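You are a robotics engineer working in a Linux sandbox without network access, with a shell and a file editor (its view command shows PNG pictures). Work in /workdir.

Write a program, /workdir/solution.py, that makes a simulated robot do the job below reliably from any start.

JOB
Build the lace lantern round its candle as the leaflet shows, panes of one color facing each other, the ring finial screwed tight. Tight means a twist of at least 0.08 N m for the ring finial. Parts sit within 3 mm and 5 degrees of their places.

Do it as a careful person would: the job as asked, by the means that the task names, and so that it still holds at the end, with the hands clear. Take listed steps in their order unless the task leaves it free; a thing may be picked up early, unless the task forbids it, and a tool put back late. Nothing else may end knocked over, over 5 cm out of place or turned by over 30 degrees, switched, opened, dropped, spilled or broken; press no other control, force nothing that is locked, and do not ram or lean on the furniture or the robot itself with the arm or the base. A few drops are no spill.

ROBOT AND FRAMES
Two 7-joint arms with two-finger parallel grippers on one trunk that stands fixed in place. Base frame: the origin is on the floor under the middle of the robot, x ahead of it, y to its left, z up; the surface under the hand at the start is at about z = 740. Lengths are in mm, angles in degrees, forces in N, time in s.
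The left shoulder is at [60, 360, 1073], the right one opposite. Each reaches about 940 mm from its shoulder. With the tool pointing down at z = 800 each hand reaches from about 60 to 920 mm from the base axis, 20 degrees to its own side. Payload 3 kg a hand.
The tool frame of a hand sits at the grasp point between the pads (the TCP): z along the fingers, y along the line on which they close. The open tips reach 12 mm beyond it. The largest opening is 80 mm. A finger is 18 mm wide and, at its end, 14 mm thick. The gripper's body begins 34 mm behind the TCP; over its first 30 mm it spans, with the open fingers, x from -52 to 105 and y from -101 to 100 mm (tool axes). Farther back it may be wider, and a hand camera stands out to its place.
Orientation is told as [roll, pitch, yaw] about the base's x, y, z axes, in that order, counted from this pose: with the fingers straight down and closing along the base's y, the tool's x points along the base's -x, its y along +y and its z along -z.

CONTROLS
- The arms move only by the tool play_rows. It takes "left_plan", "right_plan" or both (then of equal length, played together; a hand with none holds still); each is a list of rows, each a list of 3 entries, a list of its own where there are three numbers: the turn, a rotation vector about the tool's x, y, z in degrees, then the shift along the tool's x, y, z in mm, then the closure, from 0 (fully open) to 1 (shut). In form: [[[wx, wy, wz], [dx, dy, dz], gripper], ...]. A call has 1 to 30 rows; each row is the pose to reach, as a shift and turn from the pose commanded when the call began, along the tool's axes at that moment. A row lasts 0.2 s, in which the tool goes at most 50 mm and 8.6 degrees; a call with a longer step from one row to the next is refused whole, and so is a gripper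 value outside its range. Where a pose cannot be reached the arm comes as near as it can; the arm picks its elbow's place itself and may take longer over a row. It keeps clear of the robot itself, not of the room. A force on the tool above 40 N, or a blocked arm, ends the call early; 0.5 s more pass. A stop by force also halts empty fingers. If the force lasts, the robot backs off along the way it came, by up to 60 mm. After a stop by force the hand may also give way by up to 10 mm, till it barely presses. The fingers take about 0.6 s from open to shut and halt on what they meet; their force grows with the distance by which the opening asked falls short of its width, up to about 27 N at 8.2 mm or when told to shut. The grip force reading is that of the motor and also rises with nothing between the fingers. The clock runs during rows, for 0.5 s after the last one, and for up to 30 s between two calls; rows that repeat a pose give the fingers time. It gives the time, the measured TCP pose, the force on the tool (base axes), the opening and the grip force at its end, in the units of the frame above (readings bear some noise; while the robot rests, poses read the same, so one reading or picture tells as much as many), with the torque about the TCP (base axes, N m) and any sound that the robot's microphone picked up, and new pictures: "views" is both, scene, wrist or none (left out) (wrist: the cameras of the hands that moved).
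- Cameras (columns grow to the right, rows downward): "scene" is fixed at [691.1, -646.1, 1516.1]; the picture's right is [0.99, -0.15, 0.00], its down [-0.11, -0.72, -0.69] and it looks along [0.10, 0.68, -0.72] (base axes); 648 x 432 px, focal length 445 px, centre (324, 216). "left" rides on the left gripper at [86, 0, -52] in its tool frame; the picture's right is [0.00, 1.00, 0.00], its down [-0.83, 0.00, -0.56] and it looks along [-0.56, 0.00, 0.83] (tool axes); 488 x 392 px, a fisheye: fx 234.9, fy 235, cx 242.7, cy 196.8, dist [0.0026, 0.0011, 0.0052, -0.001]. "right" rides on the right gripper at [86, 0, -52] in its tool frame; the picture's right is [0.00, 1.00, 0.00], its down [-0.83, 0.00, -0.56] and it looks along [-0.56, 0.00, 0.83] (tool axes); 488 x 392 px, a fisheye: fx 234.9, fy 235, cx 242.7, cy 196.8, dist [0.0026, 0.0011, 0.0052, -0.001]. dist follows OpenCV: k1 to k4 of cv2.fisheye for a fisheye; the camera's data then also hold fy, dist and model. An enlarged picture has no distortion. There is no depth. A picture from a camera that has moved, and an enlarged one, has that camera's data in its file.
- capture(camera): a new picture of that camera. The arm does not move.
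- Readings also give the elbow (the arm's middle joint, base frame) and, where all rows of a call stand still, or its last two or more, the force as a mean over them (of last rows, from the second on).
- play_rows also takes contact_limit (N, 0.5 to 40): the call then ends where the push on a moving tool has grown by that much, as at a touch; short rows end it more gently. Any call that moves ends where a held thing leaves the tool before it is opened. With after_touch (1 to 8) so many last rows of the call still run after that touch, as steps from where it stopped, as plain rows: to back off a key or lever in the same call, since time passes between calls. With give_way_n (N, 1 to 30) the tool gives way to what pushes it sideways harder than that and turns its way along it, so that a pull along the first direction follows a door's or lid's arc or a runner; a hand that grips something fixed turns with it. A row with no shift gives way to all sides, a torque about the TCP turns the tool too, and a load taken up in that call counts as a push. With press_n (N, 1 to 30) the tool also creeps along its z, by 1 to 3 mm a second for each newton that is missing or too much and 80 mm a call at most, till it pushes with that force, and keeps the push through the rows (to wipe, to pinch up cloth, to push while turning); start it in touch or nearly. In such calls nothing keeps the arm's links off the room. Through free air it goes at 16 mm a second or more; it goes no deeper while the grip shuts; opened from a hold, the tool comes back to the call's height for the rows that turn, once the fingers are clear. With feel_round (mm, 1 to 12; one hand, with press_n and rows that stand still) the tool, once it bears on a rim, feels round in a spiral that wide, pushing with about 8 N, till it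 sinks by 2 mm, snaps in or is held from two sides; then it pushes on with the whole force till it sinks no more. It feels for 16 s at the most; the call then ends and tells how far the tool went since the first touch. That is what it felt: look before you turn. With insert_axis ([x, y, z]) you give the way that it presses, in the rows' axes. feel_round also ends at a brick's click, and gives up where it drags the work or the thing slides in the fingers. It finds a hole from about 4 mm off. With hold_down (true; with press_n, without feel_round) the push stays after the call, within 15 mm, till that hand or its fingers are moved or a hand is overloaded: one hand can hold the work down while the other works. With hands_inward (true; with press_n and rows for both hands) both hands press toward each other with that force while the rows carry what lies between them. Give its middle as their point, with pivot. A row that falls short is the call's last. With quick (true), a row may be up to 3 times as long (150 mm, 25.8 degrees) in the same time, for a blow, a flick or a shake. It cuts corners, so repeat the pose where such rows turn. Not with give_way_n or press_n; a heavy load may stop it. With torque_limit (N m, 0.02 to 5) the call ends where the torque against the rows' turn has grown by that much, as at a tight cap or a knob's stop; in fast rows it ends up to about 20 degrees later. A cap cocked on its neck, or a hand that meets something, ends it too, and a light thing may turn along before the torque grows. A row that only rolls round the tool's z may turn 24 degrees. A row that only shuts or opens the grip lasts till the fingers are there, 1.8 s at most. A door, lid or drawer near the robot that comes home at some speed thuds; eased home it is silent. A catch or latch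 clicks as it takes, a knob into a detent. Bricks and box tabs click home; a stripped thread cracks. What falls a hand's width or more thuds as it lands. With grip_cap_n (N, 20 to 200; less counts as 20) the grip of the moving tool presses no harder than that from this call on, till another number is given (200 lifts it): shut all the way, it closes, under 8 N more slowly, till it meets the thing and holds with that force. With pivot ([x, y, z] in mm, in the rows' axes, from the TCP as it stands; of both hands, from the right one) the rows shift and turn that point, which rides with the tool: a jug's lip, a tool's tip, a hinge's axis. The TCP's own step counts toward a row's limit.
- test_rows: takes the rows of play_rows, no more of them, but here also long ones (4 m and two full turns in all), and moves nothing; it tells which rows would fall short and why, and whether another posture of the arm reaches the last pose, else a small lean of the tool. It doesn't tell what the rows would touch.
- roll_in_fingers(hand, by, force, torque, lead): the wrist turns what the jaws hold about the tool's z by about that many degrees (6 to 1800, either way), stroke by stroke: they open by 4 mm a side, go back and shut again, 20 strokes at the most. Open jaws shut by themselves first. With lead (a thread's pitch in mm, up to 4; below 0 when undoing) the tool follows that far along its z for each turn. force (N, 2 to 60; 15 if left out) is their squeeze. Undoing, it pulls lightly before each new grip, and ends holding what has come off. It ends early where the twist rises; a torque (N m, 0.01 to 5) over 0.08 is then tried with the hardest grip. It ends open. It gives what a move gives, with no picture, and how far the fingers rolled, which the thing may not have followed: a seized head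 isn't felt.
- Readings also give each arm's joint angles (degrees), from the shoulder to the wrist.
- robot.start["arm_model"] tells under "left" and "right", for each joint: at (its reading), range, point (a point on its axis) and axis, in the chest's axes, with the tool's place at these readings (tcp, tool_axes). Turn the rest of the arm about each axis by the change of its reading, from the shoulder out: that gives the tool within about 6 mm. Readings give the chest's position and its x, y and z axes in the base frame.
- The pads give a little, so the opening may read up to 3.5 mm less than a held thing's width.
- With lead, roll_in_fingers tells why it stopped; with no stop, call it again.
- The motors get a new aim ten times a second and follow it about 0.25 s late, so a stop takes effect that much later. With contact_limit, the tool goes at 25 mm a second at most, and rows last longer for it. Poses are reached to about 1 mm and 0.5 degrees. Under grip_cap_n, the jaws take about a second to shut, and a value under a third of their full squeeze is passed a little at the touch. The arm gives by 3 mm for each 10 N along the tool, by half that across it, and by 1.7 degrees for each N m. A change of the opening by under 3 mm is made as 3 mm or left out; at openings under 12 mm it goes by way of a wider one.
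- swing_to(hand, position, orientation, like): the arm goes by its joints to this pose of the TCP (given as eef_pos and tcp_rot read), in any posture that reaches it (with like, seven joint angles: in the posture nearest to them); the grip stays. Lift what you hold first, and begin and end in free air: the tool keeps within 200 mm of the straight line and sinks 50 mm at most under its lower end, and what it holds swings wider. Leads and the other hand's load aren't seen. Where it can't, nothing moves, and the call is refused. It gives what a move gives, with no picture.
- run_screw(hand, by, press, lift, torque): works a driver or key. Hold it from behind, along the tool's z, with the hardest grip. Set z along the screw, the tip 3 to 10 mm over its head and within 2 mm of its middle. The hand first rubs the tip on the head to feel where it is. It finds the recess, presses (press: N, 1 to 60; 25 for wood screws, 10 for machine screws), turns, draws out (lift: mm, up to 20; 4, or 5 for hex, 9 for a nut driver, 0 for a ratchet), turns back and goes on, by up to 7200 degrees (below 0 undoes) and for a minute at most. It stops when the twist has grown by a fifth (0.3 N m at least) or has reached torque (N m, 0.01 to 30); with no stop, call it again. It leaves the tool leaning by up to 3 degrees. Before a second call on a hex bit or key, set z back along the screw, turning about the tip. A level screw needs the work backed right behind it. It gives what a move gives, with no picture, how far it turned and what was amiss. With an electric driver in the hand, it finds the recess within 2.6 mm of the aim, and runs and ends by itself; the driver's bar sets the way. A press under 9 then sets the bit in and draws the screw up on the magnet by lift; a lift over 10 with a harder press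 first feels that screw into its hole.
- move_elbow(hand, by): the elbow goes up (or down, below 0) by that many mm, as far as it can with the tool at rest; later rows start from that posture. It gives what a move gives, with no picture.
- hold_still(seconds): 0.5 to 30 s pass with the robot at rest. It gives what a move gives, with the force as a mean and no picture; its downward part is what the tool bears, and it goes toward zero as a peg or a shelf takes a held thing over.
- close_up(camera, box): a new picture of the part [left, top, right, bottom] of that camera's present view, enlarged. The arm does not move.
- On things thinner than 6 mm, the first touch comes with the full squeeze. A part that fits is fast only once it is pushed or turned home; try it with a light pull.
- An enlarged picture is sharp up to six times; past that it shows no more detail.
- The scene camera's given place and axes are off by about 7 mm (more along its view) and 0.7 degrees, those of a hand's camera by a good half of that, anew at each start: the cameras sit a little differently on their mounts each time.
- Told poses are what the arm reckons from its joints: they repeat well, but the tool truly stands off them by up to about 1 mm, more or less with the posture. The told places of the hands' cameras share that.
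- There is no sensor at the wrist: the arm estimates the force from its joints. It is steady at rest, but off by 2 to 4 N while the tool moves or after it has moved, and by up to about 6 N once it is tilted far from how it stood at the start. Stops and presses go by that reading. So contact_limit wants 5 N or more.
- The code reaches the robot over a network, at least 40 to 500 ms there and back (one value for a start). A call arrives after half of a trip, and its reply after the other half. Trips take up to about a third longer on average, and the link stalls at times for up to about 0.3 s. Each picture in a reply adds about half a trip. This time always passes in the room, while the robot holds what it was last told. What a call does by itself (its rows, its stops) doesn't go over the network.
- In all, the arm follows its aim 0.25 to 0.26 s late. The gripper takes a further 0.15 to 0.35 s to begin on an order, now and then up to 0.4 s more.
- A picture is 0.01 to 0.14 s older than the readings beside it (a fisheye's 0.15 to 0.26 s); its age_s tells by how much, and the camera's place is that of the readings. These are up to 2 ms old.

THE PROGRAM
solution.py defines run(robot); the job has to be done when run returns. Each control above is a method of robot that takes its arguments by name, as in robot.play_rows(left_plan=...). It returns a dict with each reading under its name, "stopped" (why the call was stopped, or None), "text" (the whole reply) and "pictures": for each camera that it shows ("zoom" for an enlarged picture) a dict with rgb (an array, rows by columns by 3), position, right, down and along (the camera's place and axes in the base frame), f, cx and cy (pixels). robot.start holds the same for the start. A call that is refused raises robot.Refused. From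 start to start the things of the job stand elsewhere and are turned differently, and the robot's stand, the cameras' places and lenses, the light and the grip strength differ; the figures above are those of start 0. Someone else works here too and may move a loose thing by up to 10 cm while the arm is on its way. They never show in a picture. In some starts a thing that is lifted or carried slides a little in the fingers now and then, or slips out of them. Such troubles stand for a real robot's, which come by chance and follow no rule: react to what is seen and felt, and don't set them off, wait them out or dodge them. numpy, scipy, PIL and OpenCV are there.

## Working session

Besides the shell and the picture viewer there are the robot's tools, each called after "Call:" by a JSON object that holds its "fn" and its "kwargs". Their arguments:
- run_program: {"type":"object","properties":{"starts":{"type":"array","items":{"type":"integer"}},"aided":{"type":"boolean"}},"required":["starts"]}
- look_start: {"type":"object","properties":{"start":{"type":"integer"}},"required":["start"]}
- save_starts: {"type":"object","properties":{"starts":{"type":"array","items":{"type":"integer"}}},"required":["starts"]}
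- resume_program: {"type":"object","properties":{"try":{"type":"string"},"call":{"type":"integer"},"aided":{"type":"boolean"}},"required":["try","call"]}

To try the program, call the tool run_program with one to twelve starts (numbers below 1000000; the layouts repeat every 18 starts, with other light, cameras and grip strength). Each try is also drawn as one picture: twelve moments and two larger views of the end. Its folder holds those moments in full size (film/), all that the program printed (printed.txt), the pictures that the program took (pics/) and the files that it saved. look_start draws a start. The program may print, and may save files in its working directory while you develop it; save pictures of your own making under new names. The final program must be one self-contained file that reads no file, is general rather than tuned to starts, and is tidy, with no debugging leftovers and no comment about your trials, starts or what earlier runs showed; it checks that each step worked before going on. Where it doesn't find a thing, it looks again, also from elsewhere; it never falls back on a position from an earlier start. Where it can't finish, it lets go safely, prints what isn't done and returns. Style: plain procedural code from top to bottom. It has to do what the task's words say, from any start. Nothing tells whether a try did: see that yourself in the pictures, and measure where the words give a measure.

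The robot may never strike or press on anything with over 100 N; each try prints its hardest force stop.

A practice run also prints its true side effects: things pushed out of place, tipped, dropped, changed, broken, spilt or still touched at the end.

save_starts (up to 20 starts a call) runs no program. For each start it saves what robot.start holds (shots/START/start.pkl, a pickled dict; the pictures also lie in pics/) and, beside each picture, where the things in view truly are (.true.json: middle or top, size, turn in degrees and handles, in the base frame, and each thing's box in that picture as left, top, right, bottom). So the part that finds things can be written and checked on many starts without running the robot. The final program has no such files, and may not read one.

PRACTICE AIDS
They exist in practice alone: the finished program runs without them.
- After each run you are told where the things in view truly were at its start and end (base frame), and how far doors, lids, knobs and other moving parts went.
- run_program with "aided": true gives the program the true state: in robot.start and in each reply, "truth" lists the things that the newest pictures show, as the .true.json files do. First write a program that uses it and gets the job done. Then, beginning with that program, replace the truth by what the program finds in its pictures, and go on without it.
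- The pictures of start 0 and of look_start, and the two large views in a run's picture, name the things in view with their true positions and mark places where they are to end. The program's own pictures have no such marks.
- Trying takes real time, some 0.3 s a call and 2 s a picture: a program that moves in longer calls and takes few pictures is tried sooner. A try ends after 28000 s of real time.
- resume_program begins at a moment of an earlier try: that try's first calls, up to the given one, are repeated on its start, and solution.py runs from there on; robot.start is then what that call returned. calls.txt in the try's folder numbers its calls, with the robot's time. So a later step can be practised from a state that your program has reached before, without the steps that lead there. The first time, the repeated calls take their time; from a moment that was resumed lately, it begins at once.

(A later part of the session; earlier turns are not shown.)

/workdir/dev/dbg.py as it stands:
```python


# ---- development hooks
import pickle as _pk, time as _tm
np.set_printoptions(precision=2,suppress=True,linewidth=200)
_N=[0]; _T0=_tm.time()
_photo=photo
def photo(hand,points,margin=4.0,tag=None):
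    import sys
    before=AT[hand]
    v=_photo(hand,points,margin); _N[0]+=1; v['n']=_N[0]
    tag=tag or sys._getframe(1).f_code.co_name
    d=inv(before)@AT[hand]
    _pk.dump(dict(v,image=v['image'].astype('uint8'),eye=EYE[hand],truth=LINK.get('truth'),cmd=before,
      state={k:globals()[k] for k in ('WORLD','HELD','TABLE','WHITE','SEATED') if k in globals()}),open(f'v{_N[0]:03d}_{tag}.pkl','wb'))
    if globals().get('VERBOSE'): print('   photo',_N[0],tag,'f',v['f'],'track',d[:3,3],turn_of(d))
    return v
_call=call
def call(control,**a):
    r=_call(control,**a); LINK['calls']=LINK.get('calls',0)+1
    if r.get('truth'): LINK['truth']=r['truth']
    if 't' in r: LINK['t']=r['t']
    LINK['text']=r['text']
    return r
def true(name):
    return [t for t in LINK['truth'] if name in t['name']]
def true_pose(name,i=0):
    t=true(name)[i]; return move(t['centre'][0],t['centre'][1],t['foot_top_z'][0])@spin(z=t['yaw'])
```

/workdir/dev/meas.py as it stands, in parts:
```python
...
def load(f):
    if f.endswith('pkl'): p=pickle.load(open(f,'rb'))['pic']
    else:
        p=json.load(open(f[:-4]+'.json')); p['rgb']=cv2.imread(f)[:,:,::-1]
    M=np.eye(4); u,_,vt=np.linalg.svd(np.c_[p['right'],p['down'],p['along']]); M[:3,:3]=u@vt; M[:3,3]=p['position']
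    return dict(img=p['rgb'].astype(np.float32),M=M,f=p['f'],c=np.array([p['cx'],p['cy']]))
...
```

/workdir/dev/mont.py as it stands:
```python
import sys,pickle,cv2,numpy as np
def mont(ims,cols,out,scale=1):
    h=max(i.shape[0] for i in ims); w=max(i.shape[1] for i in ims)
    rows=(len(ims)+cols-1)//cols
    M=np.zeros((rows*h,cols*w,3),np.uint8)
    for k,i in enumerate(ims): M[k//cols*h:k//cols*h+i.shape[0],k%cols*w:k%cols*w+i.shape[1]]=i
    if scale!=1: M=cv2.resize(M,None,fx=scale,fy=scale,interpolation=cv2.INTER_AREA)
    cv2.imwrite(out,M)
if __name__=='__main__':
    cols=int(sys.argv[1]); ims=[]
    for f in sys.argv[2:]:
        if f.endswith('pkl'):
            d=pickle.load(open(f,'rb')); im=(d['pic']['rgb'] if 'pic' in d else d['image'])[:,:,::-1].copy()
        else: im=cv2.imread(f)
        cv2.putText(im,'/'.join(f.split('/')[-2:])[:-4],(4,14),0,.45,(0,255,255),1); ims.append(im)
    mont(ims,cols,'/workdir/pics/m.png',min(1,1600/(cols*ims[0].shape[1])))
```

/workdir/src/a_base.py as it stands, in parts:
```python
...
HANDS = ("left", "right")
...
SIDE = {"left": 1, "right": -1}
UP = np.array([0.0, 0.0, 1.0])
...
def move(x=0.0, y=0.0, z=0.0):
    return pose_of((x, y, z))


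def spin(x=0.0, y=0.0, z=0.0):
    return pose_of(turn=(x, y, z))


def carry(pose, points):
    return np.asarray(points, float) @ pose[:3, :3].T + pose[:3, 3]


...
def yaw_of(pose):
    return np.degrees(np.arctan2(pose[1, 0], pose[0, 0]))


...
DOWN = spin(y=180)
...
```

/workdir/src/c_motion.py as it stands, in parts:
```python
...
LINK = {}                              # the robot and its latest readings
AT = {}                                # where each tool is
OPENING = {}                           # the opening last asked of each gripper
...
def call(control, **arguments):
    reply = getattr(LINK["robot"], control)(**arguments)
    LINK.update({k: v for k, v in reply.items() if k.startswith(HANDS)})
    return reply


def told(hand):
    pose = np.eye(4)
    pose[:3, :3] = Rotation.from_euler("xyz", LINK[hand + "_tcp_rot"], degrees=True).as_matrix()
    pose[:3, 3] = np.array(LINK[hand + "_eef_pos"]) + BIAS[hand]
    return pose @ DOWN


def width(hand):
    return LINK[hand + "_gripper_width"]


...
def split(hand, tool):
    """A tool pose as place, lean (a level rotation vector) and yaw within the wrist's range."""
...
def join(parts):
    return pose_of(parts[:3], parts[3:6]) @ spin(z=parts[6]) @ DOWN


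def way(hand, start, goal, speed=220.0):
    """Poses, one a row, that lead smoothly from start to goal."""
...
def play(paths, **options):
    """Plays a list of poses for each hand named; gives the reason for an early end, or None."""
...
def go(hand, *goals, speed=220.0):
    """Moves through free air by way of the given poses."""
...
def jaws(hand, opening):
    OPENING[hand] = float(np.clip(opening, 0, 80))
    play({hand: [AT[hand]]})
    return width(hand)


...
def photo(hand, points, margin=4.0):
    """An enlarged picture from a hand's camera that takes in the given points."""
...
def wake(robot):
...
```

View /workdir/pics/m.png

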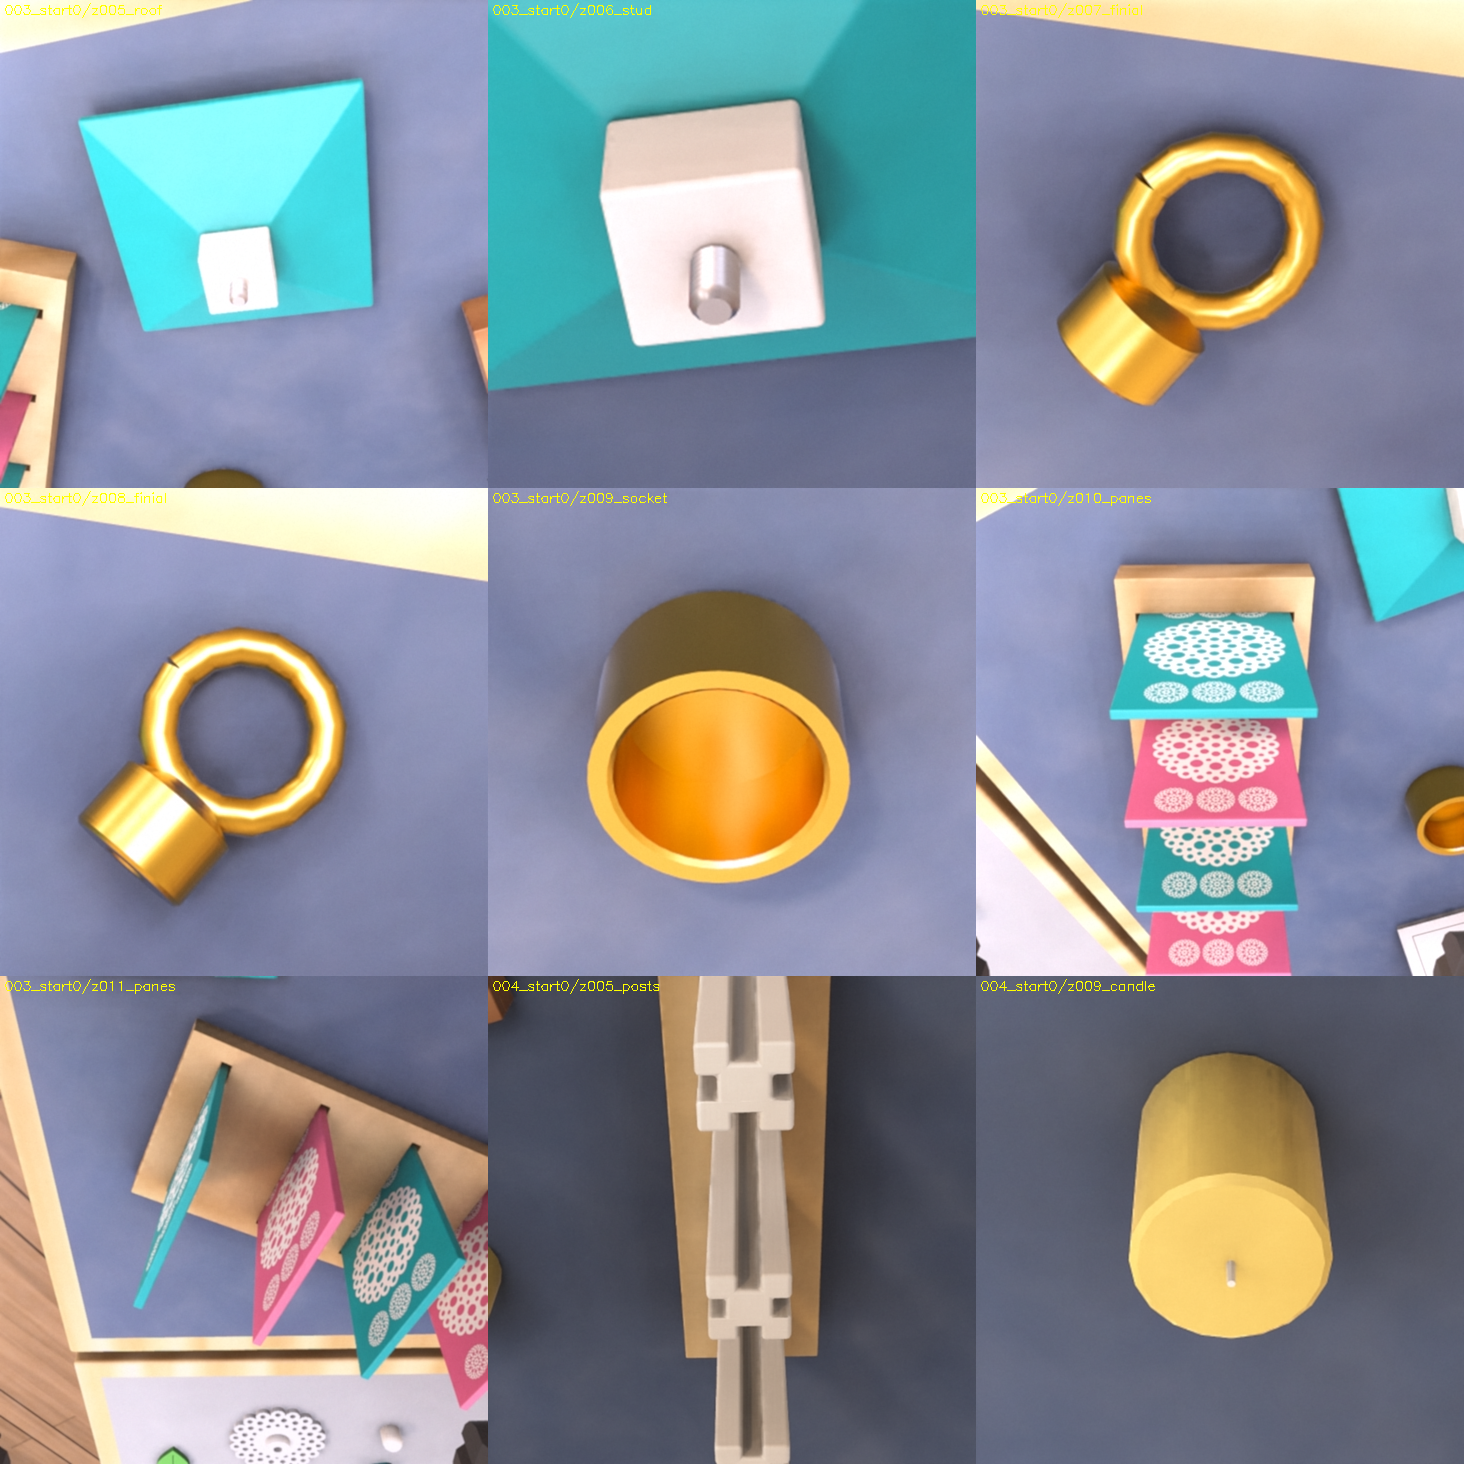

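```bash
cd /workdir; cat > dev/xlib.py <<'EOF'
def tool_at(p,yaw,lean=(0,0)): return join([*p,*lean,0,yaw])
def up(T,h): return move(z=h)@T
def fresh():
    call('capture',camera='scene')
def show(name):
    fresh()
    for t in true(name): print('   ',t['name'],t['centre'],t['yaw'],t['tilt'],t['foot_top_z'])
def short(): 
    t=LINK['text']; return ' | '.join(l for l in t.split('\n') if not any(k in l for k in ('joint angles','elbow','chest','truth','left_','right_')))[:500]
def press(h,n,feel=None,rows=5,axis=None):
    a={h+'_plan':[[[0,0,0],[0,0,0],1-OPENING[h]/80]]*rows,'press_n':n}
    if feel: a['feel_round']=feel
    a['insert_axis']=(AT[h][:3,:3].T@-UP).tolist()
    b=AT[h]; t=LINK.get('t',0); r=call('play_rows',**a); AT[h]=told(h)
    print('press',n,feel,'moved',(AT[h]-b)[:3,3],'F',LINK[h+'_contact_force'],'dt',round(r['t']-t,1),r['stopped'],short())
def down(h,d,lim=8):
    b=AT[h]; t=LINK.get('t',0); s=play({h:way(h,b,up(b,-d),60)},contact_limit=lim)
    print('down',d,'moved',(told(h)-b)[:3,3],'F',LINK[h+'_contact_force'],'dt',round(LINK['t']-t,1),s)
def take(h,G,op,lift,high=1000):
    a=AT[h]; OPENING[h]=op
    go(h,up(a,max(0,high-a[2,3])),up(G,high-G[2,3]),up(G,15)); down(h,15)
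    print('grip',jaws(h,0),LINK[h+'_grasp_force']); go(h,up(G,10),speed=60); go(h,up(G,lift)); print('lifted',width(h),LINK[h+'_contact_force'])
def drop(h,op,high=1000):
    jaws(h,op); go(h,up(AT[h],20),speed=80); go(h,up(AT[h],high-AT[h][2,3]))
def home(h): go(h,tool_at([560,280*SIDE[h],1060],0))
EOF
cat > dev/x1.py <<'EOF'
VERBOSE=True
def run(robot):
    wake(robot); LINK['truth']=robot.start['truth']
    R,L='right','left'
    P=true_pose('plinth'); g=move(0,-41.75,11)@spin(z=0)@DOWN
    take(R,P@g,48,10)
    Q=move(712,-50,740)@spin(z=-100)
    go(R,up(Q@g,10),speed=100); down(R,12); drop(R,46,900); home(R); show('plinth')
    P=true_pose('plinth')
    S=true_pose('socket'); G=tool_at(S[:3,3]+[0,0,22],10,(2,-12))
    take(R,G,66,60); g=inv(move(*S[:3,3]))@G
    T=move(*P[:3,3])@move(z=20)@g
    go(R,up(T,50),up(T,6)); photo(R,carry(P,[[60,60,20],[-60,-60,20],[60,-60,20],[-60,60,20]]),tag='sock')
    down(R,22); press(R,10,5); drop(R,60); home(R); show('socket')
    S=true_pose('socket'); C=true_pose('candle'); G=tool_at(C[:3,3]+[0,0,40],-20)
    take(L,G,56,170); g=inv(move(*C[:3,3]))@G
    T=move(*S[:3,3])@move(z=30)@g
    go(L,up(T,130),up(T,6)); photo(L,carry(P,[[60,60,20],[-60,-60,20],[60,-60,20],[-60,60,20]]),tag='cand')
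    down(L,36); press(L,10,5); drop(L,50); show('candle')
    posts=sorted([true_pose('grooved post',i) for i in range(4)],key=lambda p:-p[0,3])
    for A,(sx,sy) in zip(posts,((1,1),(-1,1),(1,-1),(-1,-1))):
        G=tool_at(A[:3,3]+[0,0,124],yaw_of(A)+90); g=inv(A)@G
        take(L,G,34,150)
        T=P@move(sx*42,sy*42,20)@g
        go(L,up(T,146),up(T,6)); photo(L,np.r_[carry(P,[[60,60,20],[-60,-60,20],[60,-60,20],[-60,60,20]]),[AT[L][:3,3]]],tag='post')
        down(L,22); press(L,10,4); drop(L,30); 
    home(L); show('grooved'); show('plinth'); print(LINK['t'],LINK['calls'])
EOF
cat src/a_base.py src/c_motion.py dev/dbg.py dev/xlib.py dev/x1.py > solution.py
```

```text
(no output)
```

Call:
{"fn": "run_program", "kwargs": {"starts": [0], "aided": true}}

```text
start 0: the program crashed; ended at 56 s after 23 calls; force stops 1, the hardest at 40 N; side effects: none; picture: runs/008_start0/film.png
truly, at the start (base frame, mm): lantern plinth middle [769.0, -31.0, 750.0], turned -68.0 degrees; candle socket middle [878.0, -217.0, 755.0], turned -27.0 degrees; votive candle middle [789.0, 136.0, 764.0], turned 160.0 degrees; grooved post middle [796.0, 253.0, 814.0], turned -89.0 degrees; grooved post middle [744.0, 252.0, 814.0], turned -89.0 degrees; grooved post middle [692.0, 251.0, 814.0], turned -89.0 degrees; grooved post middle [640.0, 250.0, 814.0], turned -89.0 degrees; pink lace pane middle [765.0, -337.0, 799.0], turned -104.0 degrees; teal lace pane middle [715.0, -325.0, 799.0], turned -104.0 degrees; teal lace pane middle [816.0, -349.0, 799.0], turned -104.0 degrees; pink lace pane middle [866.0, -362.0, 799.0], turned -104.0 degrees; crown frame middle [639.0, 104.0, 749.0], turned -74.0 degrees; lantern roof middle [686.0, -206.0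, 770.0], turned -82.0 degrees; ring finial middle [607.0, -38.0, 747.0], turned -113.0 degrees; post stand middle [718.0, 252.0, 751.0], turned 1.0 degrees; pane stand middle [793.0, -344.0, 750.0], turned -14.0 degrees
truly, at the end (base frame, mm): lantern plinth middle [707.0, -52.0, 750.0], turned -100.0 degrees; candle socket middle [707.0, -51.0, 761.0], turned -27.0 degrees; votive candle middle [789.0, 136.0, 764.0], turned 160.0 degrees; grooved post middle [796.0, 253.0, 814.0], turned -89.0 degrees; grooved post middle [744.0, 252.0, 814.0], turned -89.0 degrees; grooved post middle [692.0, 251.0, 814.0], turned -89.0 degrees; grooved post middle [640.0, 250.0, 814.0], turned -89.0 degrees; pink lace pane middle [765.0, -337.0, 799.0], turned -104.0 degrees; teal lace pane middle [715.0, -325.0, 799.0], turned -104.0 degrees; teal lace pane middle [816.0, -349.0, 799.0], turned -104.0 degrees; pink lace pane middle [866.0, -362.0, 799.0], turned -104.0 degrees; crown frame middle [639.0, 104.0, 749.0], turned -74.0 degrees; lantern roof middle [686.0, -206.0, 770.0], turned -82.0 degrees; ring finial middle [607.0, -38.0, 747.0], turned -113.0 degrees; post stand middle [718.0, 252.0, 751.0], turned 1.0 degrees; pane stand middle [793.0, -344.0, 750.0], turned -14.0 degrees
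down 15 moved [ 0.82  1.11 -6.21] F [0.3, -1.3, 2.9] dt 1.4 stopped in row 4 (right hand): the force on the tool changed by as much as was asked; the commanded pose now lies on the row's line, as far along as the tool got
grip 34.3 27.3
lifted 34.3 [0.7, -1.2, 0.9]
down 12 moved [-0.07 -0.58 -0.91] F [0.4, 0.2, 2.4] dt 1.1 stopped in row 2 (right hand): the force on the tool changed by as much as was asked; the commanded pose now lies on the row's line, as far along as the tool got
    lantern plinth [711.0, -51.0, 750.0] -99.0 0 [740.0, 760.0]
down 15 moved [ -1.69  -0.93 -14.91] F [0.8, -0.5, 2.6] dt 1.4 None
grip 47.4 27.0
lifted 47.4 [0.9, -0.3, 0.5]
   photo 1 sock f 281.2 track [ 1.08 -0.01  0.32] [0.19 0.06 0.19]
down 22 moved [  0.28   0.45 -11.87] F [0.5, -1.4, 2.7] dt 1.6 stopped in row 4 (right hand): the force on the tool passed its limit at 40 N (the readings are from after the stop); the commanded pose is now the measured one
press 10 5 moved [-5.1 -1.3 -0.3] F [2.0, -5.6, 9.4] dt 17.1 None t: 52.6 | right joints allow a turn about the tool's z of: [130.0, -260.0] | the right tool went since the first touch: [-5.1, -1.4, -0.1] | stops so far: 1, the hardest at 40 N
Traceback (most recent call last):
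  File "solution.py", line 272, in run
    down(R,22); press(R,10,5); drop(R,60); home(R); show('socket')
                               ~~~~^^^^^^
  File "solution.py", line 257, in drop
    jaws(h,op); go(h,up(AT[h],20),speed=80); go(h,up(AT[h],high-AT[h][2,3]))
                ~~^^^^^^^^^^^^^^^^^^^^^^^^^
  File "solution.py", line 159, in go
    raise Trouble("the %s hand was stopped on its way: %s" % (hand, stopped))
<run_path>.Trouble: the right hand was stopped on its way: the right hand fell short
```

```bash
cd /workdir; cat runs/008_start0/calls.txt | cut -c1-220; ls runs/008_start0/film runs/008_start0/pics; python3 dev/mont.py 2 runs/008_start0/v001* runs/008_start0/film/*1[01]*
```

```text
1 5.0 s play_rows
2 6.4 s play_rows
3 8.2 s play_rows
4 9.0 s play_rows
5 9.8 s play_rows
6 11.6 s play_rows
7 12.7 s play_rows
8 14.1 s play_rows
9 15.5 s play_rows
10 17.1 s play_rows
11 20.7 s play_rows
12 20.8 s capture
13 25.7 s play_rows
14 27.1 s play_rows
15 28.8 s play_rows
16 29.8 s play_rows
17 31.2 s play_rows
18 33.9 s play_rows
19 34.0 s close_up
20 35.5 s play_rows
21 52.6 s play_rows
22 54.5 s play_rows
23 55.9 s play_rows
runs/008_start0/film:
00_0s.png
01_6s.png
02_6s.png
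03_12s.png
04_17s.png
05_21s.png
06_21s.png
07_27s.png
08_34s.png
09_53s.png
10_53s.png
11_56s.png

runs/008_start0/pics:
000_left.json
000_left.png
000_right.json
000_right.png
000_scene.json
000_scene.png
015_scene.json
015_scene.png
024_zoom.json
024_zoom.png
```

View /workdir/runs/008_start0/film.png

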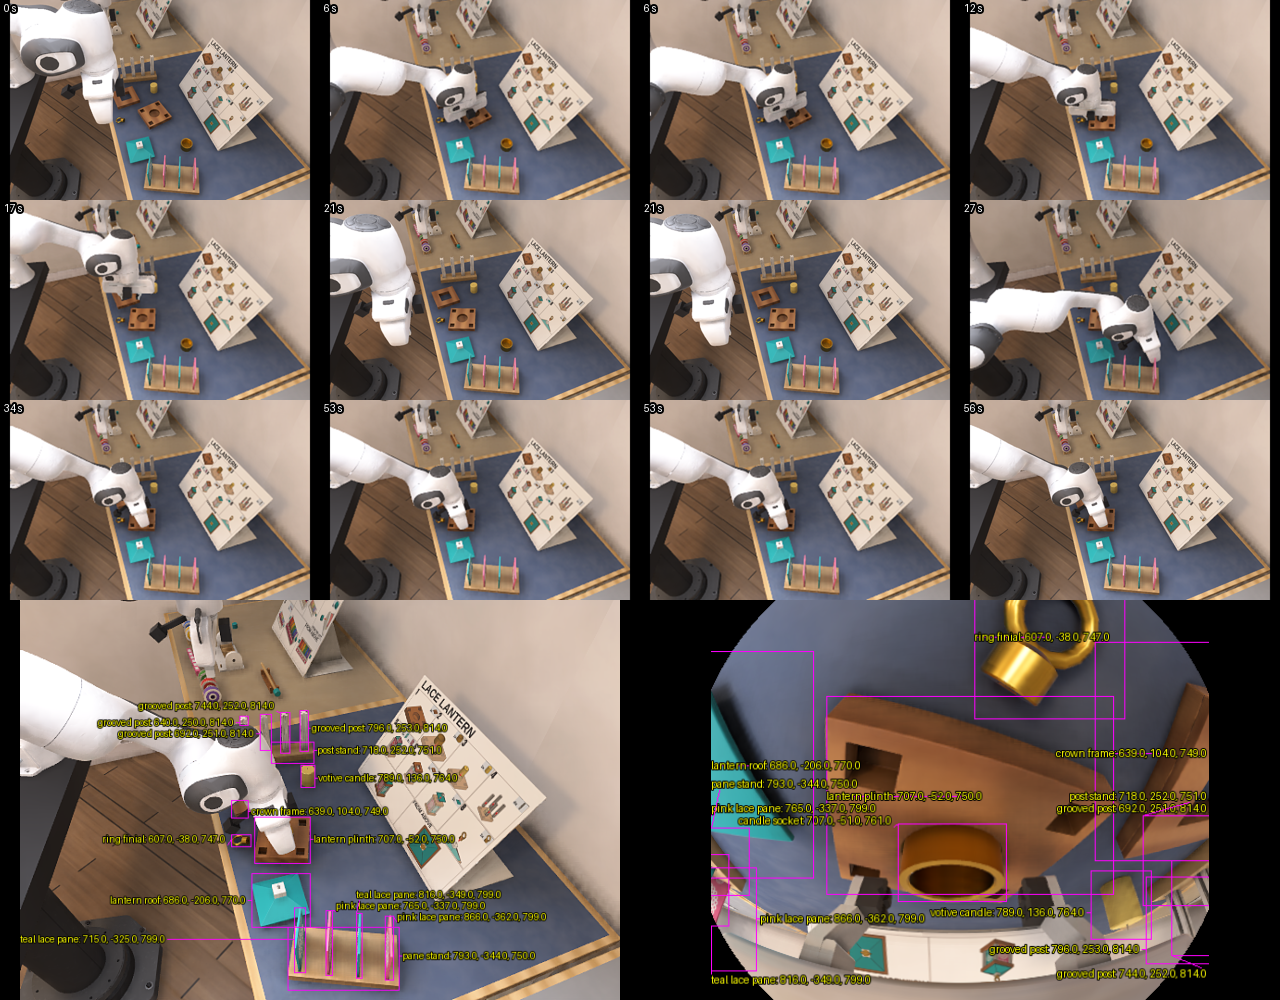

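View /workdir/pics/m.png

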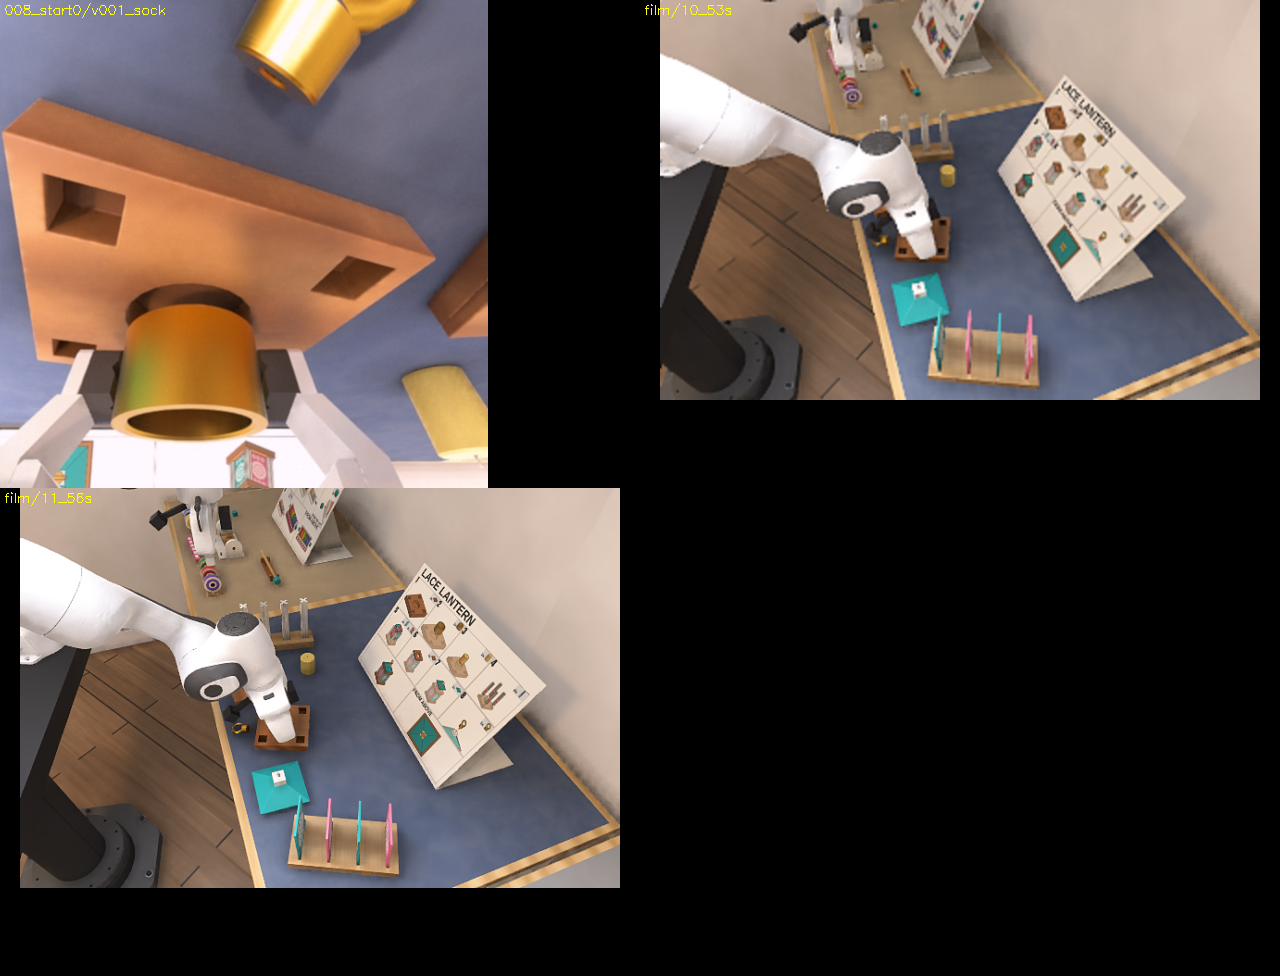

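```bash
cd /workdir; python3 - <<'EOF'
import json,glob,collections
S=collections.defaultdict(set)
for f in glob.glob('shots/*/pics/*.true.json'):
    for t in json.load(open(f))['things']: S[t['name']].add((tuple(t['size']),tuple(t.get('foot_top_z',())),t.get('tilt')))
for k,v in S.items(): print(k,list(v)[:4],len(v))
EOF
cat >> dev/xlib.py <<'EOF'
def rewake(robot):
    st=dict(robot.start); st['pictures']={h:robot.capture(camera=h)['pictures'][h] for h in HANDS}
    class Rb: pass
    rb=Rb(); rb.start=st; wake(rb); LINK['robot']=robot
    for h in HANDS: OPENING[h]=width(h) if LINK[h+'_grasp_force']<8 else 0
    fresh()
def rel(h,d,speed=60):
    b=told(h); t=move(*d)@AT[h]; s=play({h:way(h,AT[h],t,speed)}); print('rel',d,'moved',(told(h)-b)[:3,3],s)
def down(h,d,lim=8,speed=20):
    b=AT[h]; t=LINK.get('t',0); s=play({h:way(h,b,up(b,-d),speed)},contact_limit=lim)
    print('down',d,'moved',(told(h)-b)[:3,3],'z',told(h)[2,3].round(1),'F',LINK[h+'_contact_force'],'dt',round(LINK['t']-t,1),s and s[20:75])
def drop(h,op,high=1000):
    b=told(h); OPENING[h]=op; play({h:[AT[h]]}); print('  opened, moved',(told(h)-b)[:3,3]); b=told(h)
    play({h:way(h,AT[h],up(AT[h],20),80)}); print('  up 20, moved',(told(h)-b)[:3,3]); AT[h]=told(h); go(h,up(AT[h],high-AT[h][2,3]))
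EOF
cat > dev/x1.py <<'EOF'
VERBOSE=True
def run(robot):
    rewake(robot)
    R,L='right','left'
    drop(R,60); home(R); show('socket'); P=true_pose('plinth')
    S=true_pose('socket'); C=true_pose('candle'); G=tool_at(C[:3,3]+[0,0,44],-20)
    take(L,G,56,170); g=inv(move(*C[:3,3]))@G
    T=move(*S[:3,3])@move(z=30)@g
    go(L,up(T,130),up(T,6)); photo(L,carry(P,[[60,60,20],[-60,-60,20],[60,-60,20],[-60,60,20]]),tag='cand')
    down(L,36,speed=12); press(L,10); drop(L,50); show('candle')
    posts=sorted([true_pose('grooved post',i) for i in range(4)],key=lambda p:-p[0,3])
    for A,(sx,sy) in zip(posts,((1,1),(-1,1),(1,-1),(-1,-1))):
        G=tool_at(A[:3,3]+[0,0,126],yaw_of(A)+90); g=inv(A)@G
        take(L,G,34,150)
        T=P@move(sx*42,sy*42,20)@g
        go(L,up(T,146),up(T,6)); photo(L,np.r_[carry(P,[[60,60,20],[-60,-60,20],[60,-60,20],[-60,60,20]]),[AT[L][:3,3]]],tag='post')
        down(L,22,speed=12)
        if told(L)[2,3]>T[2,3]-8: press(L,10,4)
        else: press(L,15)
        drop(L,30); 
    home(L); show('grooved'); show('plinth'); print(LINK['t'],LINK['calls'])
EOF
cat src/a_base.py src/c_motion.py dev/dbg.py dev/xlib.py dev/x1.py > solution.py
```

```text
lantern plinth [((118.0, 118.0, 20.0), (740.0, 760.0), 0)] 1
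candle socket [((48.0, 48.0, 30.0), (740.0, 770.0), 0)] 1
votive candle [((37.0, 37.0, 48.0), (740.0, 788.0), 0)] 1
grooved post [((18.0, 18.0, 136.0), (746.0, 882.0), 0)] 1
pink lace pane [((73.0, 4.0, 109.0), (745.0, 854.0), 3)] 1
teal lace pane [((73.0, 4.0, 109.0), (745.0, 854.0), 3)] 1
crown frame [((114.0, 114.0, 18.0), (740.0, 758.0), 0)] 1
lantern roof [((100.0, 100.0, 61.0), (740.0, 801.0), 0)] 1
ring finial [((34.0, 20.0, 43.0), (732.0, 762.0), 104)] 1
post stand [((200.0, 52.0, 22.0), (740.0, 762.0), 0)] 1
purple satin spool [((54.0, 54.0, 22.0), (747.0, 801.0), 90)] 1
pane stand [((196.0, 94.0, 20.0), (740.0, 760.0), 0)] 1
green satin spool [((54.0, 54.0, 22.0), (747.0, 801.0), 90)] 1
red satin spool [((54.0, 54.0, 22.0), (747.0, 801.0), 90)] 1
```

Call:
{"fn": "resume_program", "kwargs": {"try": "008_start0", "call": 21, "aided": true}}

```text
start 0: the program crashed; ended at 97 s after 22 calls; force stops 1, the hardest at 40 N; side effects: ln cup is still touched; picture: runs/009_start0/film.png
truly, at the start (base frame, mm): lantern plinth middle [769.0, -31.0, 750.0], turned -68.0 degrees; candle socket middle [878.0, -217.0, 755.0], turned -27.0 degrees; votive candle middle [789.0, 136.0, 764.0], turned 160.0 degrees; grooved post middle [796.0, 253.0, 814.0], turned -89.0 degrees; grooved post middle [744.0, 252.0, 814.0], turned -89.0 degrees; grooved post middle [692.0, 251.0, 814.0], turned -89.0 degrees; grooved post middle [640.0, 250.0, 814.0], turned -89.0 degrees; pink lace pane middle [765.0, -337.0, 799.0], turned -104.0 degrees; teal lace pane middle [715.0, -325.0, 799.0], turned -104.0 degrees; teal lace pane middle [816.0, -349.0, 799.0], turned -104.0 degrees; pink lace pane middle [866.0, -362.0, 799.0], turned -104.0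 degrees; crown frame middle [639.0, 104.0, 749.0], turned -74.0 degrees; lantern roof middle [686.0, -206.0, 770.0], turned -82.0 degrees; ring finial middle [607.0, -38.0, 747.0], turned -113.0 degrees; post stand middle [718.0, 252.0, 751.0], turned 1.0 degrees; pane stand middle [793.0, -344.0, 750.0], turned -14.0 degrees
truly, at the end (base frame, mm): lantern plinth middle [707.0, -51.0, 750.0], turned -100.0 degrees; candle socket middle [800.0, 253.0, 897.0], turned -2.0 degrees; votive candle middle [789.0, 136.0, 764.0], turned 160.0 degrees; grooved post middle [798.0, 253.0, 814.0], turned -89.0 degrees; grooved post middle [744.0, 252.0, 814.0], turned -89.0 degrees; grooved post middle [692.0, 251.0, 814.0], turned -89.0 degrees; grooved post middle [640.0, 250.0, 814.0], turned -89.0 degrees; pink lace pane middle [765.0, -337.0, 799.0], turned -104.0 degrees; teal lace pane middle [715.0, -325.0, 799.0], turned -104.0 degrees; teal lace pane middle [816.0, -349.0, 799.0], turned -104.0 degrees; pink lace pane middle [866.0, -362.0, 799.0], turned -104.0 degrees; crown frame middle [639.0, 104.0, 749.0], turned -74.0 degrees; lantern roof middle [686.0, -206.0, 770.0], turned -82.0 degrees; ring finial middle [607.0, -38.0, 747.0], turned -113.0 degrees; post stand middle [718.0, 252.0, 751.0], turned 1.0 degrees; pane stand middle [793.0, -344.0, 750.0], turned -14.0 degrees
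  opened, moved [-0.1  0.1  0.2]
  up 20, moved [-1.6  1.3 15.7]
    candle socket [707.0, -51.0, 761.0] -27.0 0 [746.0, 776.0]
down 15 moved [ -0.35   0.57 -15.52] z 789.5 F [0.0, 0.8, 0.7] dt 1.9 None
grip 0.0 20.3
lifted 0.0 [-0.7, 0.0, -1.2]
   photo 1 cand f 436.6 track [0.1  0.53 0.57] [ 0.17 -0.15 -0.03]
down 36 moved [ -0.24   0.24 -36.45] z 789.0 F [0.1, 1.6, -0.7] dt 4.2 None
press 10 None moved [ -0.14  -0.06 -21.95] F [0.8, 0.9, 1.5] dt 1.5 None t: 79.5 | left joints allow a turn about the tool's z of: [240.0, -110.0] | stops so far: 1, the hardest at 40 N
  opened, moved [ 0.  -0.4  0.1]
  up 20, moved [ 0.   0.3 19.4]
    candle socket [707.0, -50.0, 989.0] -23.0 1 [973.0, 1004.0]
    votive candle [789.0, 136.0, 764.0] 160.0 0 [740.0, 788.0]
Traceback (most recent call last):
  File "solution.py", line 286, in run
    take(L,G,34,150)
    ~~~~^^^^^^^^^^^^
  File "solution.py", line 254, in take
    go(h,up(a,max(0,high-a[2,3])),up(G,high-G[2,3]),up(G,15)); down(h,15)
    ~~^^^^^^^^^^^^^^^^^^^^^^^^^^^^^^^^^^^^^^^^^^^^^^^^^^^^^^^
  File "solution.py", line 159, in go
    raise Trouble("the %s hand was stopped on its way: %s" % (hand, stopped))
<run_path>.Trouble: the left hand was stopped on its way: the left hand fell short
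```

```bash
cd /workdir; sed -i "s/true_pose('candle')/true_pose('votive')/; s/show('candle')/show('votive')/" dev/x1.py; cat src/a_base.py src/c_motion.py dev/dbg.py dev/xlib.py dev/x1.py > solution.py
```

```text
(no output)
```

Call:
{"fn": "resume_program", "kwargs": {"try": "008_start0", "call": 21, "aided": true}}

```text
start 0: the program crashed; ended at 98 s after 27 calls; force stops 0; side effects: ln post0 is still touched; picture: runs/010_start0/film.png
truly, at the start (base frame, mm): lantern plinth middle [769.0, -31.0, 750.0], turned -68.0 degrees; candle socket middle [878.0, -217.0, 755.0], turned -27.0 degrees; votive candle middle [789.0, 136.0, 764.0], turned 160.0 degrees; grooved post middle [796.0, 253.0, 814.0], turned -89.0 degrees; grooved post middle [744.0, 252.0, 814.0], turned -89.0 degrees; grooved post middle [692.0, 251.0, 814.0], turned -89.0 degrees; grooved post middle [640.0, 250.0, 814.0], turned -89.0 degrees; pink lace pane middle [765.0, -337.0, 799.0], turned -104.0 degrees; teal lace pane middle [715.0, -325.0, 799.0], turned -104.0 degrees; teal lace pane middle [816.0, -349.0, 799.0], turned -104.0 degrees; pink lace pane middle [866.0, -362.0, 799.0], turned -104.0 degrees; crown frame middle [639.0, 104.0, 749.0], turned -74.0 degrees; lantern roof middle [686.0, -206.0, 770.0], turned -82.0 degrees; ring finial middle [607.0, -38.0, 747.0], turned -113.0 degrees; post stand middle [718.0, 252.0, 751.0], turned 1.0 degrees; pane stand middle [793.0, -344.0, 750.0], turned -14.0 degrees
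truly, at the end (base frame, mm): lantern plinth middle [707.0, -52.0, 750.0], turned -100.0 degrees; candle socket middle [707.0, -51.0, 761.0], turned -27.0 degrees; votive candle middle [708.0, -51.0, 774.0], turned 160.0 degrees; grooved post middle [754.0, -15.0, 971.0], turned -97.0 degrees; grooved post middle [744.0, 252.0, 814.0], turned -89.0 degrees; grooved post middle [692.0, 251.0, 814.0], turned -89.0 degrees; grooved post middle [640.0, 250.0, 814.0], turned -89.0 degrees; pink lace pane middle [765.0, -337.0, 799.0], turned -104.0 degrees; teal lace pane middle [715.0, -325.0, 799.0], turned -104.0 degrees; teal lace pane middle [816.0, -349.0, 799.0], turned -104.0 degrees; pink lace pane middle [866.0, -362.0, 799.0], turned -104.0 degrees; crown frame middle [639.0, 104.0, 749.0], turned -74.0 degrees; lantern roof middle [686.0, -206.0, 770.0], turned -82.0 degrees; ring finial middle [607.0, -38.0, 747.0], turned -113.0 degrees; lace lantern leaflet middle [1060.0, -33.0, 873.0], turned -80.0 degrees; post stand middle [718.0, 252.0, 751.0], turned 1.0 degrees
  opened, moved [-0.1  0.1  0.2]
  up 20, moved [-1.7  0.8 14.8]
    candle socket [707.0, -51.0, 761.0] -27.0 0 [746.0, 776.0]
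down 15 moved [ -0.15  -0.13 -15.72] z 783.3 F [-0.5, 1.5, 0.8] dt 1.8 None
grip 36.1 27.4
lifted 36.1 [1.5, 0.9, -1.7]
   photo 1 cand f 436.6 track [-0.03  0.04  0.54] [-0.04 -0.04  0.2 ]
down 36 moved [  0.41  -0.25 -32.29] z 793.2 F [-0.2, 2.0, 5.8] dt 4.2 None
press 10 None moved [ 0.61 -0.65  3.61] F [-1.2, 2.4, 9.2] dt 1.6 None t: 80.3 | left joints allow a turn about the tool's z of: [240.0, -120.0] | stops so far: 1, the hardest at 40 N
  opened, moved [0.2 0.  0.1]
  up 20, moved [-1.   0.6 14.2]
    votive candle [708.0, -51.0, 774.0] 160.0 0 [750.0, 798.0]
down 15 moved [ -0.45   0.47 -15.22] z 871.8 F [0.0, 1.3, 2.1] dt 1.8 None
grip 17.8 27.3
lifted 17.8 [0.2, 1.2, -1.3]
Traceback (most recent call last):
  File "solution.py", line 288, in run
    go(L,up(T,146),up(T,6)); photo(L,np.r_[carry(P,[[60,60,20],[-60,-60,20],[60,-60,20],[-60,60,20]]),[AT[L][:3,3]]],tag='post')
    ~~^^^^^^^^^^^^^^^^^^^^^
  File "solution.py", line 159, in go
    raise Trouble("the %s hand was stopped on its way: %s" % (hand, stopped))
<run_path>.Trouble: the left hand was stopped on its way: the left hand fell short
```

```bash
cd /workdir; cat runs/010_start0/calls.txt | sed -n 18,50p | tr '\n' ';'
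cat > dev/x1.py <<'EOF'
VERBOSE=True
def run(robot):
    rewake(robot)
    R,L='right','left'
    P=true_pose('plinth')
    posts=sorted([true_pose('grooved post',i) for i in range(4)],key=lambda p:-p[0,3])
    posts=[move(x,y,746)@spin(z=1) for x,y in ((640,250),(692,251),(744,252),(796,253))]
    P=move(707,-51.5,740)@spin(z=-10)
    for A,(sx,sy) in zip(posts,((1,-1),(1,1),(-1,-1),(-1,1))):
        g=move(z=128)@spin(y=-12 if sx>0 else 0)@DOWN; G=A@g
        take(L,G,34,150)
        T=P@move(sx*42,sy*42,20)@g
        go(L,up(T,130),up(T,6)); photo(L,np.r_[carry(P,[[60,60,20],[-60,-60,20],[60,-60,20],[-60,60,20]]),[AT[L][:3,3]]],tag='post')
        down(L,22,speed=12)
        if told(L)[2,3]>T[2,3]-8: press(L,10,4)
        else: press(L,15)
        drop(L,30); show('grooved') if 0 else 0
    home(L); show('grooved'); show('plinth'); print(LINK['t'],LINK['calls'])
EOF
cat src/a_base.py src/c_motion.py dev/dbg.py dev/xlib.py dev/x1.py > solution.py
```

```text
18 33.9 s play_rows;19 34.0 s close_up;20 35.5 s play_rows;21 52.6 s play_rows;22 52.8 s capture;23 52.9 s capture;24 53.1 s capture;25 55.0 s play_rows;26 56.4 s play_rows;27 58.4 s play_rows;28 60.8 s play_rows;29 60.9 s capture;30 65.2 s play_rows;31 67.0 s play_rows;32 68.7 s play_rows;33 69.7 s play_rows;34 71.5 s play_rows;35 74.5 s play_rows;36 74.6 s close_up;37 78.7 s play_rows;38 80.3 s play_rows;39 81.9 s play_rows;40 83.3 s play_rows;41 85.3 s play_rows;42 85.5 s capture;43 89.7 s play_rows;44 91.5 s play_rows;45 92.7 s play_rows;46 93.7 s play_rows;47 95.5 s play_rows;48 97.8 s play_rows;
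```

Call:
{"fn": "resume_program", "kwargs": {"try": "010_start0", "call": 42, "aided": true}}

```text
start 0: the program ran to its end; ended at 216 s after 54 calls; force stops 0; side effects: none; picture: runs/011_start0/film.png
truly, at the start (base frame, mm): lantern plinth middle [769.0, -31.0, 750.0], turned -68.0 degrees; candle socket middle [878.0, -217.0, 755.0], turned -27.0 degrees; votive candle middle [789.0, 136.0, 764.0], turned 160.0 degrees; grooved post middle [796.0, 253.0, 814.0], turned -89.0 degrees; grooved post middle [744.0, 252.0, 814.0], turned -89.0 degrees; grooved post middle [692.0, 251.0, 814.0], turned -89.0 degrees; grooved post middle [640.0, 250.0, 814.0], turned -89.0 degrees; pink lace pane middle [765.0, -337.0, 799.0], turned -104.0 degrees; teal lace pane middle [715.0, -325.0, 799.0], turned -104.0 degrees; teal lace pane middle [816.0, -349.0, 799.0], turned -104.0 degrees; pink lace pane middle [866.0, -362.0, 799.0], turned -104.0 degrees; crown frame middle [639.0, 104.0, 749.0], turned -74.0 degrees; lantern roof middle [686.0, -206.0, 770.0], turned -82.0 degrees; ring finial middle [607.0, -38.0, 747.0], turned -113.0 degrees; post stand middle [718.0, 252.0, 751.0], turned 1.0 degrees; pane stand middle [793.0, -344.0, 750.0], turned -14.0 degrees
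truly, at the end (base frame, mm): lantern plinth middle [707.0, -51.0, 750.0], turned -100.0 degrees; candle socket middle [707.0, -51.0, 761.0], turned -27.0 degrees; votive candle middle [708.0, -51.0, 774.0], turned 160.0 degrees; grooved post middle [673.0, -3.0, 814.0], turned -101.0 degrees; grooved post middle [658.0, -85.0, 814.0], turned -100.0 degrees; grooved post middle [756.0, -17.0, 814.0], turned -100.0 degrees; grooved post middle [741.0, -100.0, 814.0], turned -100.0 degrees; pink lace pane middle [765.0, -337.0, 799.0], turned -104.0 degrees; teal lace pane middle [715.0, -325.0, 799.0], turned -104.0 degrees; teal lace pane middle [816.0, -349.0, 799.0], turned -104.0 degrees; pink lace pane middle [866.0, -362.0, 799.0], turned -104.0 degrees; crown frame middle [639.0, 104.0, 749.0], turned -74.0 degrees; lantern roof middle [686.0, -206.0, 770.0], turned -82.0 degrees; ring finial middle [607.0, -38.0, 747.0], turned -113.0 degrees; post stand middle [718.0, 252.0, 751.0], turned 1.0 degrees; purple satin spool middle [535.0, 544.0, 774.0], turned 11.0 degrees
ened, moved [ 0.   0.  -0.1]
  up 20, moved [ 0.   0.1 20.1]
down 15 moved [ -0.17  -0.3  -15.54] z 873.5 F [1.3, 1.1, 1.4] dt 1.8 None
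grip 17.8 27.1
lifted 17.8 [0.1, 0.8, -1.2]
   photo 2 post f 266.7 track [ 0.14 -0.24  0.9 ] [-0.12 -0.07 -0.11]
down 22 moved [ 0.27 -0.42 -7.33] z 885.8 F [0.5, 0.5, -1.2] dt 2.5 ft hand): the force on the tool changed by as much as w
press 10 4 moved [  0.7   0.6 -13.9] F [-2.8, -1.5, 9.6] dt 18.0 None t: 145.0 | left joints allow a turn about the tool's z of: [250.0, -110.0] | the left tool went since the first touch: [0.5, 0.2, -1.8] | stops so far: 1, the hardest at 40 N
  opened, moved [-0.1  0.1  0. ]
  up 20, moved [ 0.2  1.6 14. ]
down 15 moved [ -0.07  -0.1  -14.94] z 874.1 F [-0.8, -0.3, 1.5] dt 1.8 None
grip 17.8 28.0
lifted 17.8 [-0.3, 1.0, -1.2]
   photo 3 post f 594.3 track [-0.01 -0.33 -0.42] [ 0.21 -0.01 -0.12]
down 22 moved [ 0.33 -0.2  -6.16] z 888.3 F [1.2, 0.9, 0.3] dt 2.3 ft hand): the force on the tool changed by as much as w
press 10 4 moved [  1.   -0.7 -14.2] F [1.0, 1.0, 0.5] dt 4.4 stopped in row 5 (left hand): it sank and bears again, or is held from two sides; the commanded pose is now the measured one t: 170.2 | left joints allow a turn about the tool's z of: [260.0, -100.0] | the left tool went since the first touch: [1.1, -0.4, -13.9] | stops so far: 1, the hardest at 40 N | stopped in row 5 (left hand): it sank and bears again, or is held from two sides; the commanded pose is now the measured one
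  opened, moved [-0.2 -0.1 -0.1]
  up 20, moved [ 0.9 -0.5 20. ]
down 15 moved [ -0.37   0.2  -15.54] z 873.5 F [0.3, 0.3, 0.1] dt 1.8 None
grip 17.8 27.0
lifted 17.8 [0.2, 1.1, -0.5]
   photo 4 post f 594.3 track [ 0.45  0.08 -0.2 ] [ 0.38  0.   -0.29]
down 22 moved [ 0.23 -0.41 -7.74] z 886.5 F [0.2, 1.1, -0.2] dt 2.3 ft hand): the force on the tool changed by as much as w
press 10 4 moved [  0.6   0.8 -15.2] F [-3.8, 0.0, 6.2] dt 18.0 None t: 208.6 | left joints allow a turn about the tool's z of: [250.0, -120.0] | the left tool went since the first touch: [0.3, 0.6, -2.0] | stops so far: 1, the hardest at 40 N
  opened, moved [0.  0.  0.1]
  up 20, moved [ 0.1  1.4 15.3]
    grooved post [673.0, -3.0, 814.0] -101.0 0 [746.0, 882.0]
    grooved post [658.0, -85.0, 814.0] -100.0 0 [746.0, 882.0]
    grooved post [756.0, -17.0, 814.0] -100.0 0 [746.0, 882.0]
    grooved post [741.0, -100.0, 814.0] -100.0 0 [746.0, 882.0]
    lantern plinth [707.0, -51.0, 750.0] -100.0 0 [740.0, 760.0]
215.9 52
```

```bash
cd /workdir; cat > dev/x1.py <<'EOF'
VERBOSE=True
def run(robot):
    rewake(robot)
    R,L='right','left'
    P=move(707,-51.2,740)@spin(z=-10)
    panes=[move(x,y,799.3)@spin(z=-14)@spin(y=-3)@move(z=-54.5) for x,y in ((714.8,-324.6),(765.2,-337.2),(815.7,-349.4),(866.1,-362))]
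    box=carry(P,[[x,y,z] for x in (-55,55) for y in (-55,55) for z in (142,250)])
    for A,k,lean in zip(panes,(180,90,0,-90),(0,0,8,16)):
        g=move(z=107)@spin(y=-lean)@DOWN; G=A@g
        take(R,G,80,150)
        T=P@spin(z=k)@move(42,0,142)@spin(z=180 if k in (180,90) else 0)@g
        go(R,up(T,8),up(T,5)); photo(R,box,tag='pane')
        down(R,5+30,speed=12)
        if told(R)[2,3]>T[2,3]-8: press(R,5,3)
        down(R,told(R)[2,3]-(882+14+lean*.15),speed=40)
        photo(R,box,tag='pane')
        drop(R,80); show('lace pane')
    home(R); show('grooved'); show('plinth'); print(LINK['t'],LINK['calls'])
EOF
cat src/a_base.py src/c_motion.py dev/dbg.py dev/xlib.py dev/x1.py > solution.py; tail -1 runs/011_start0/calls.txt
```

```text
96 216.3 s capture
```

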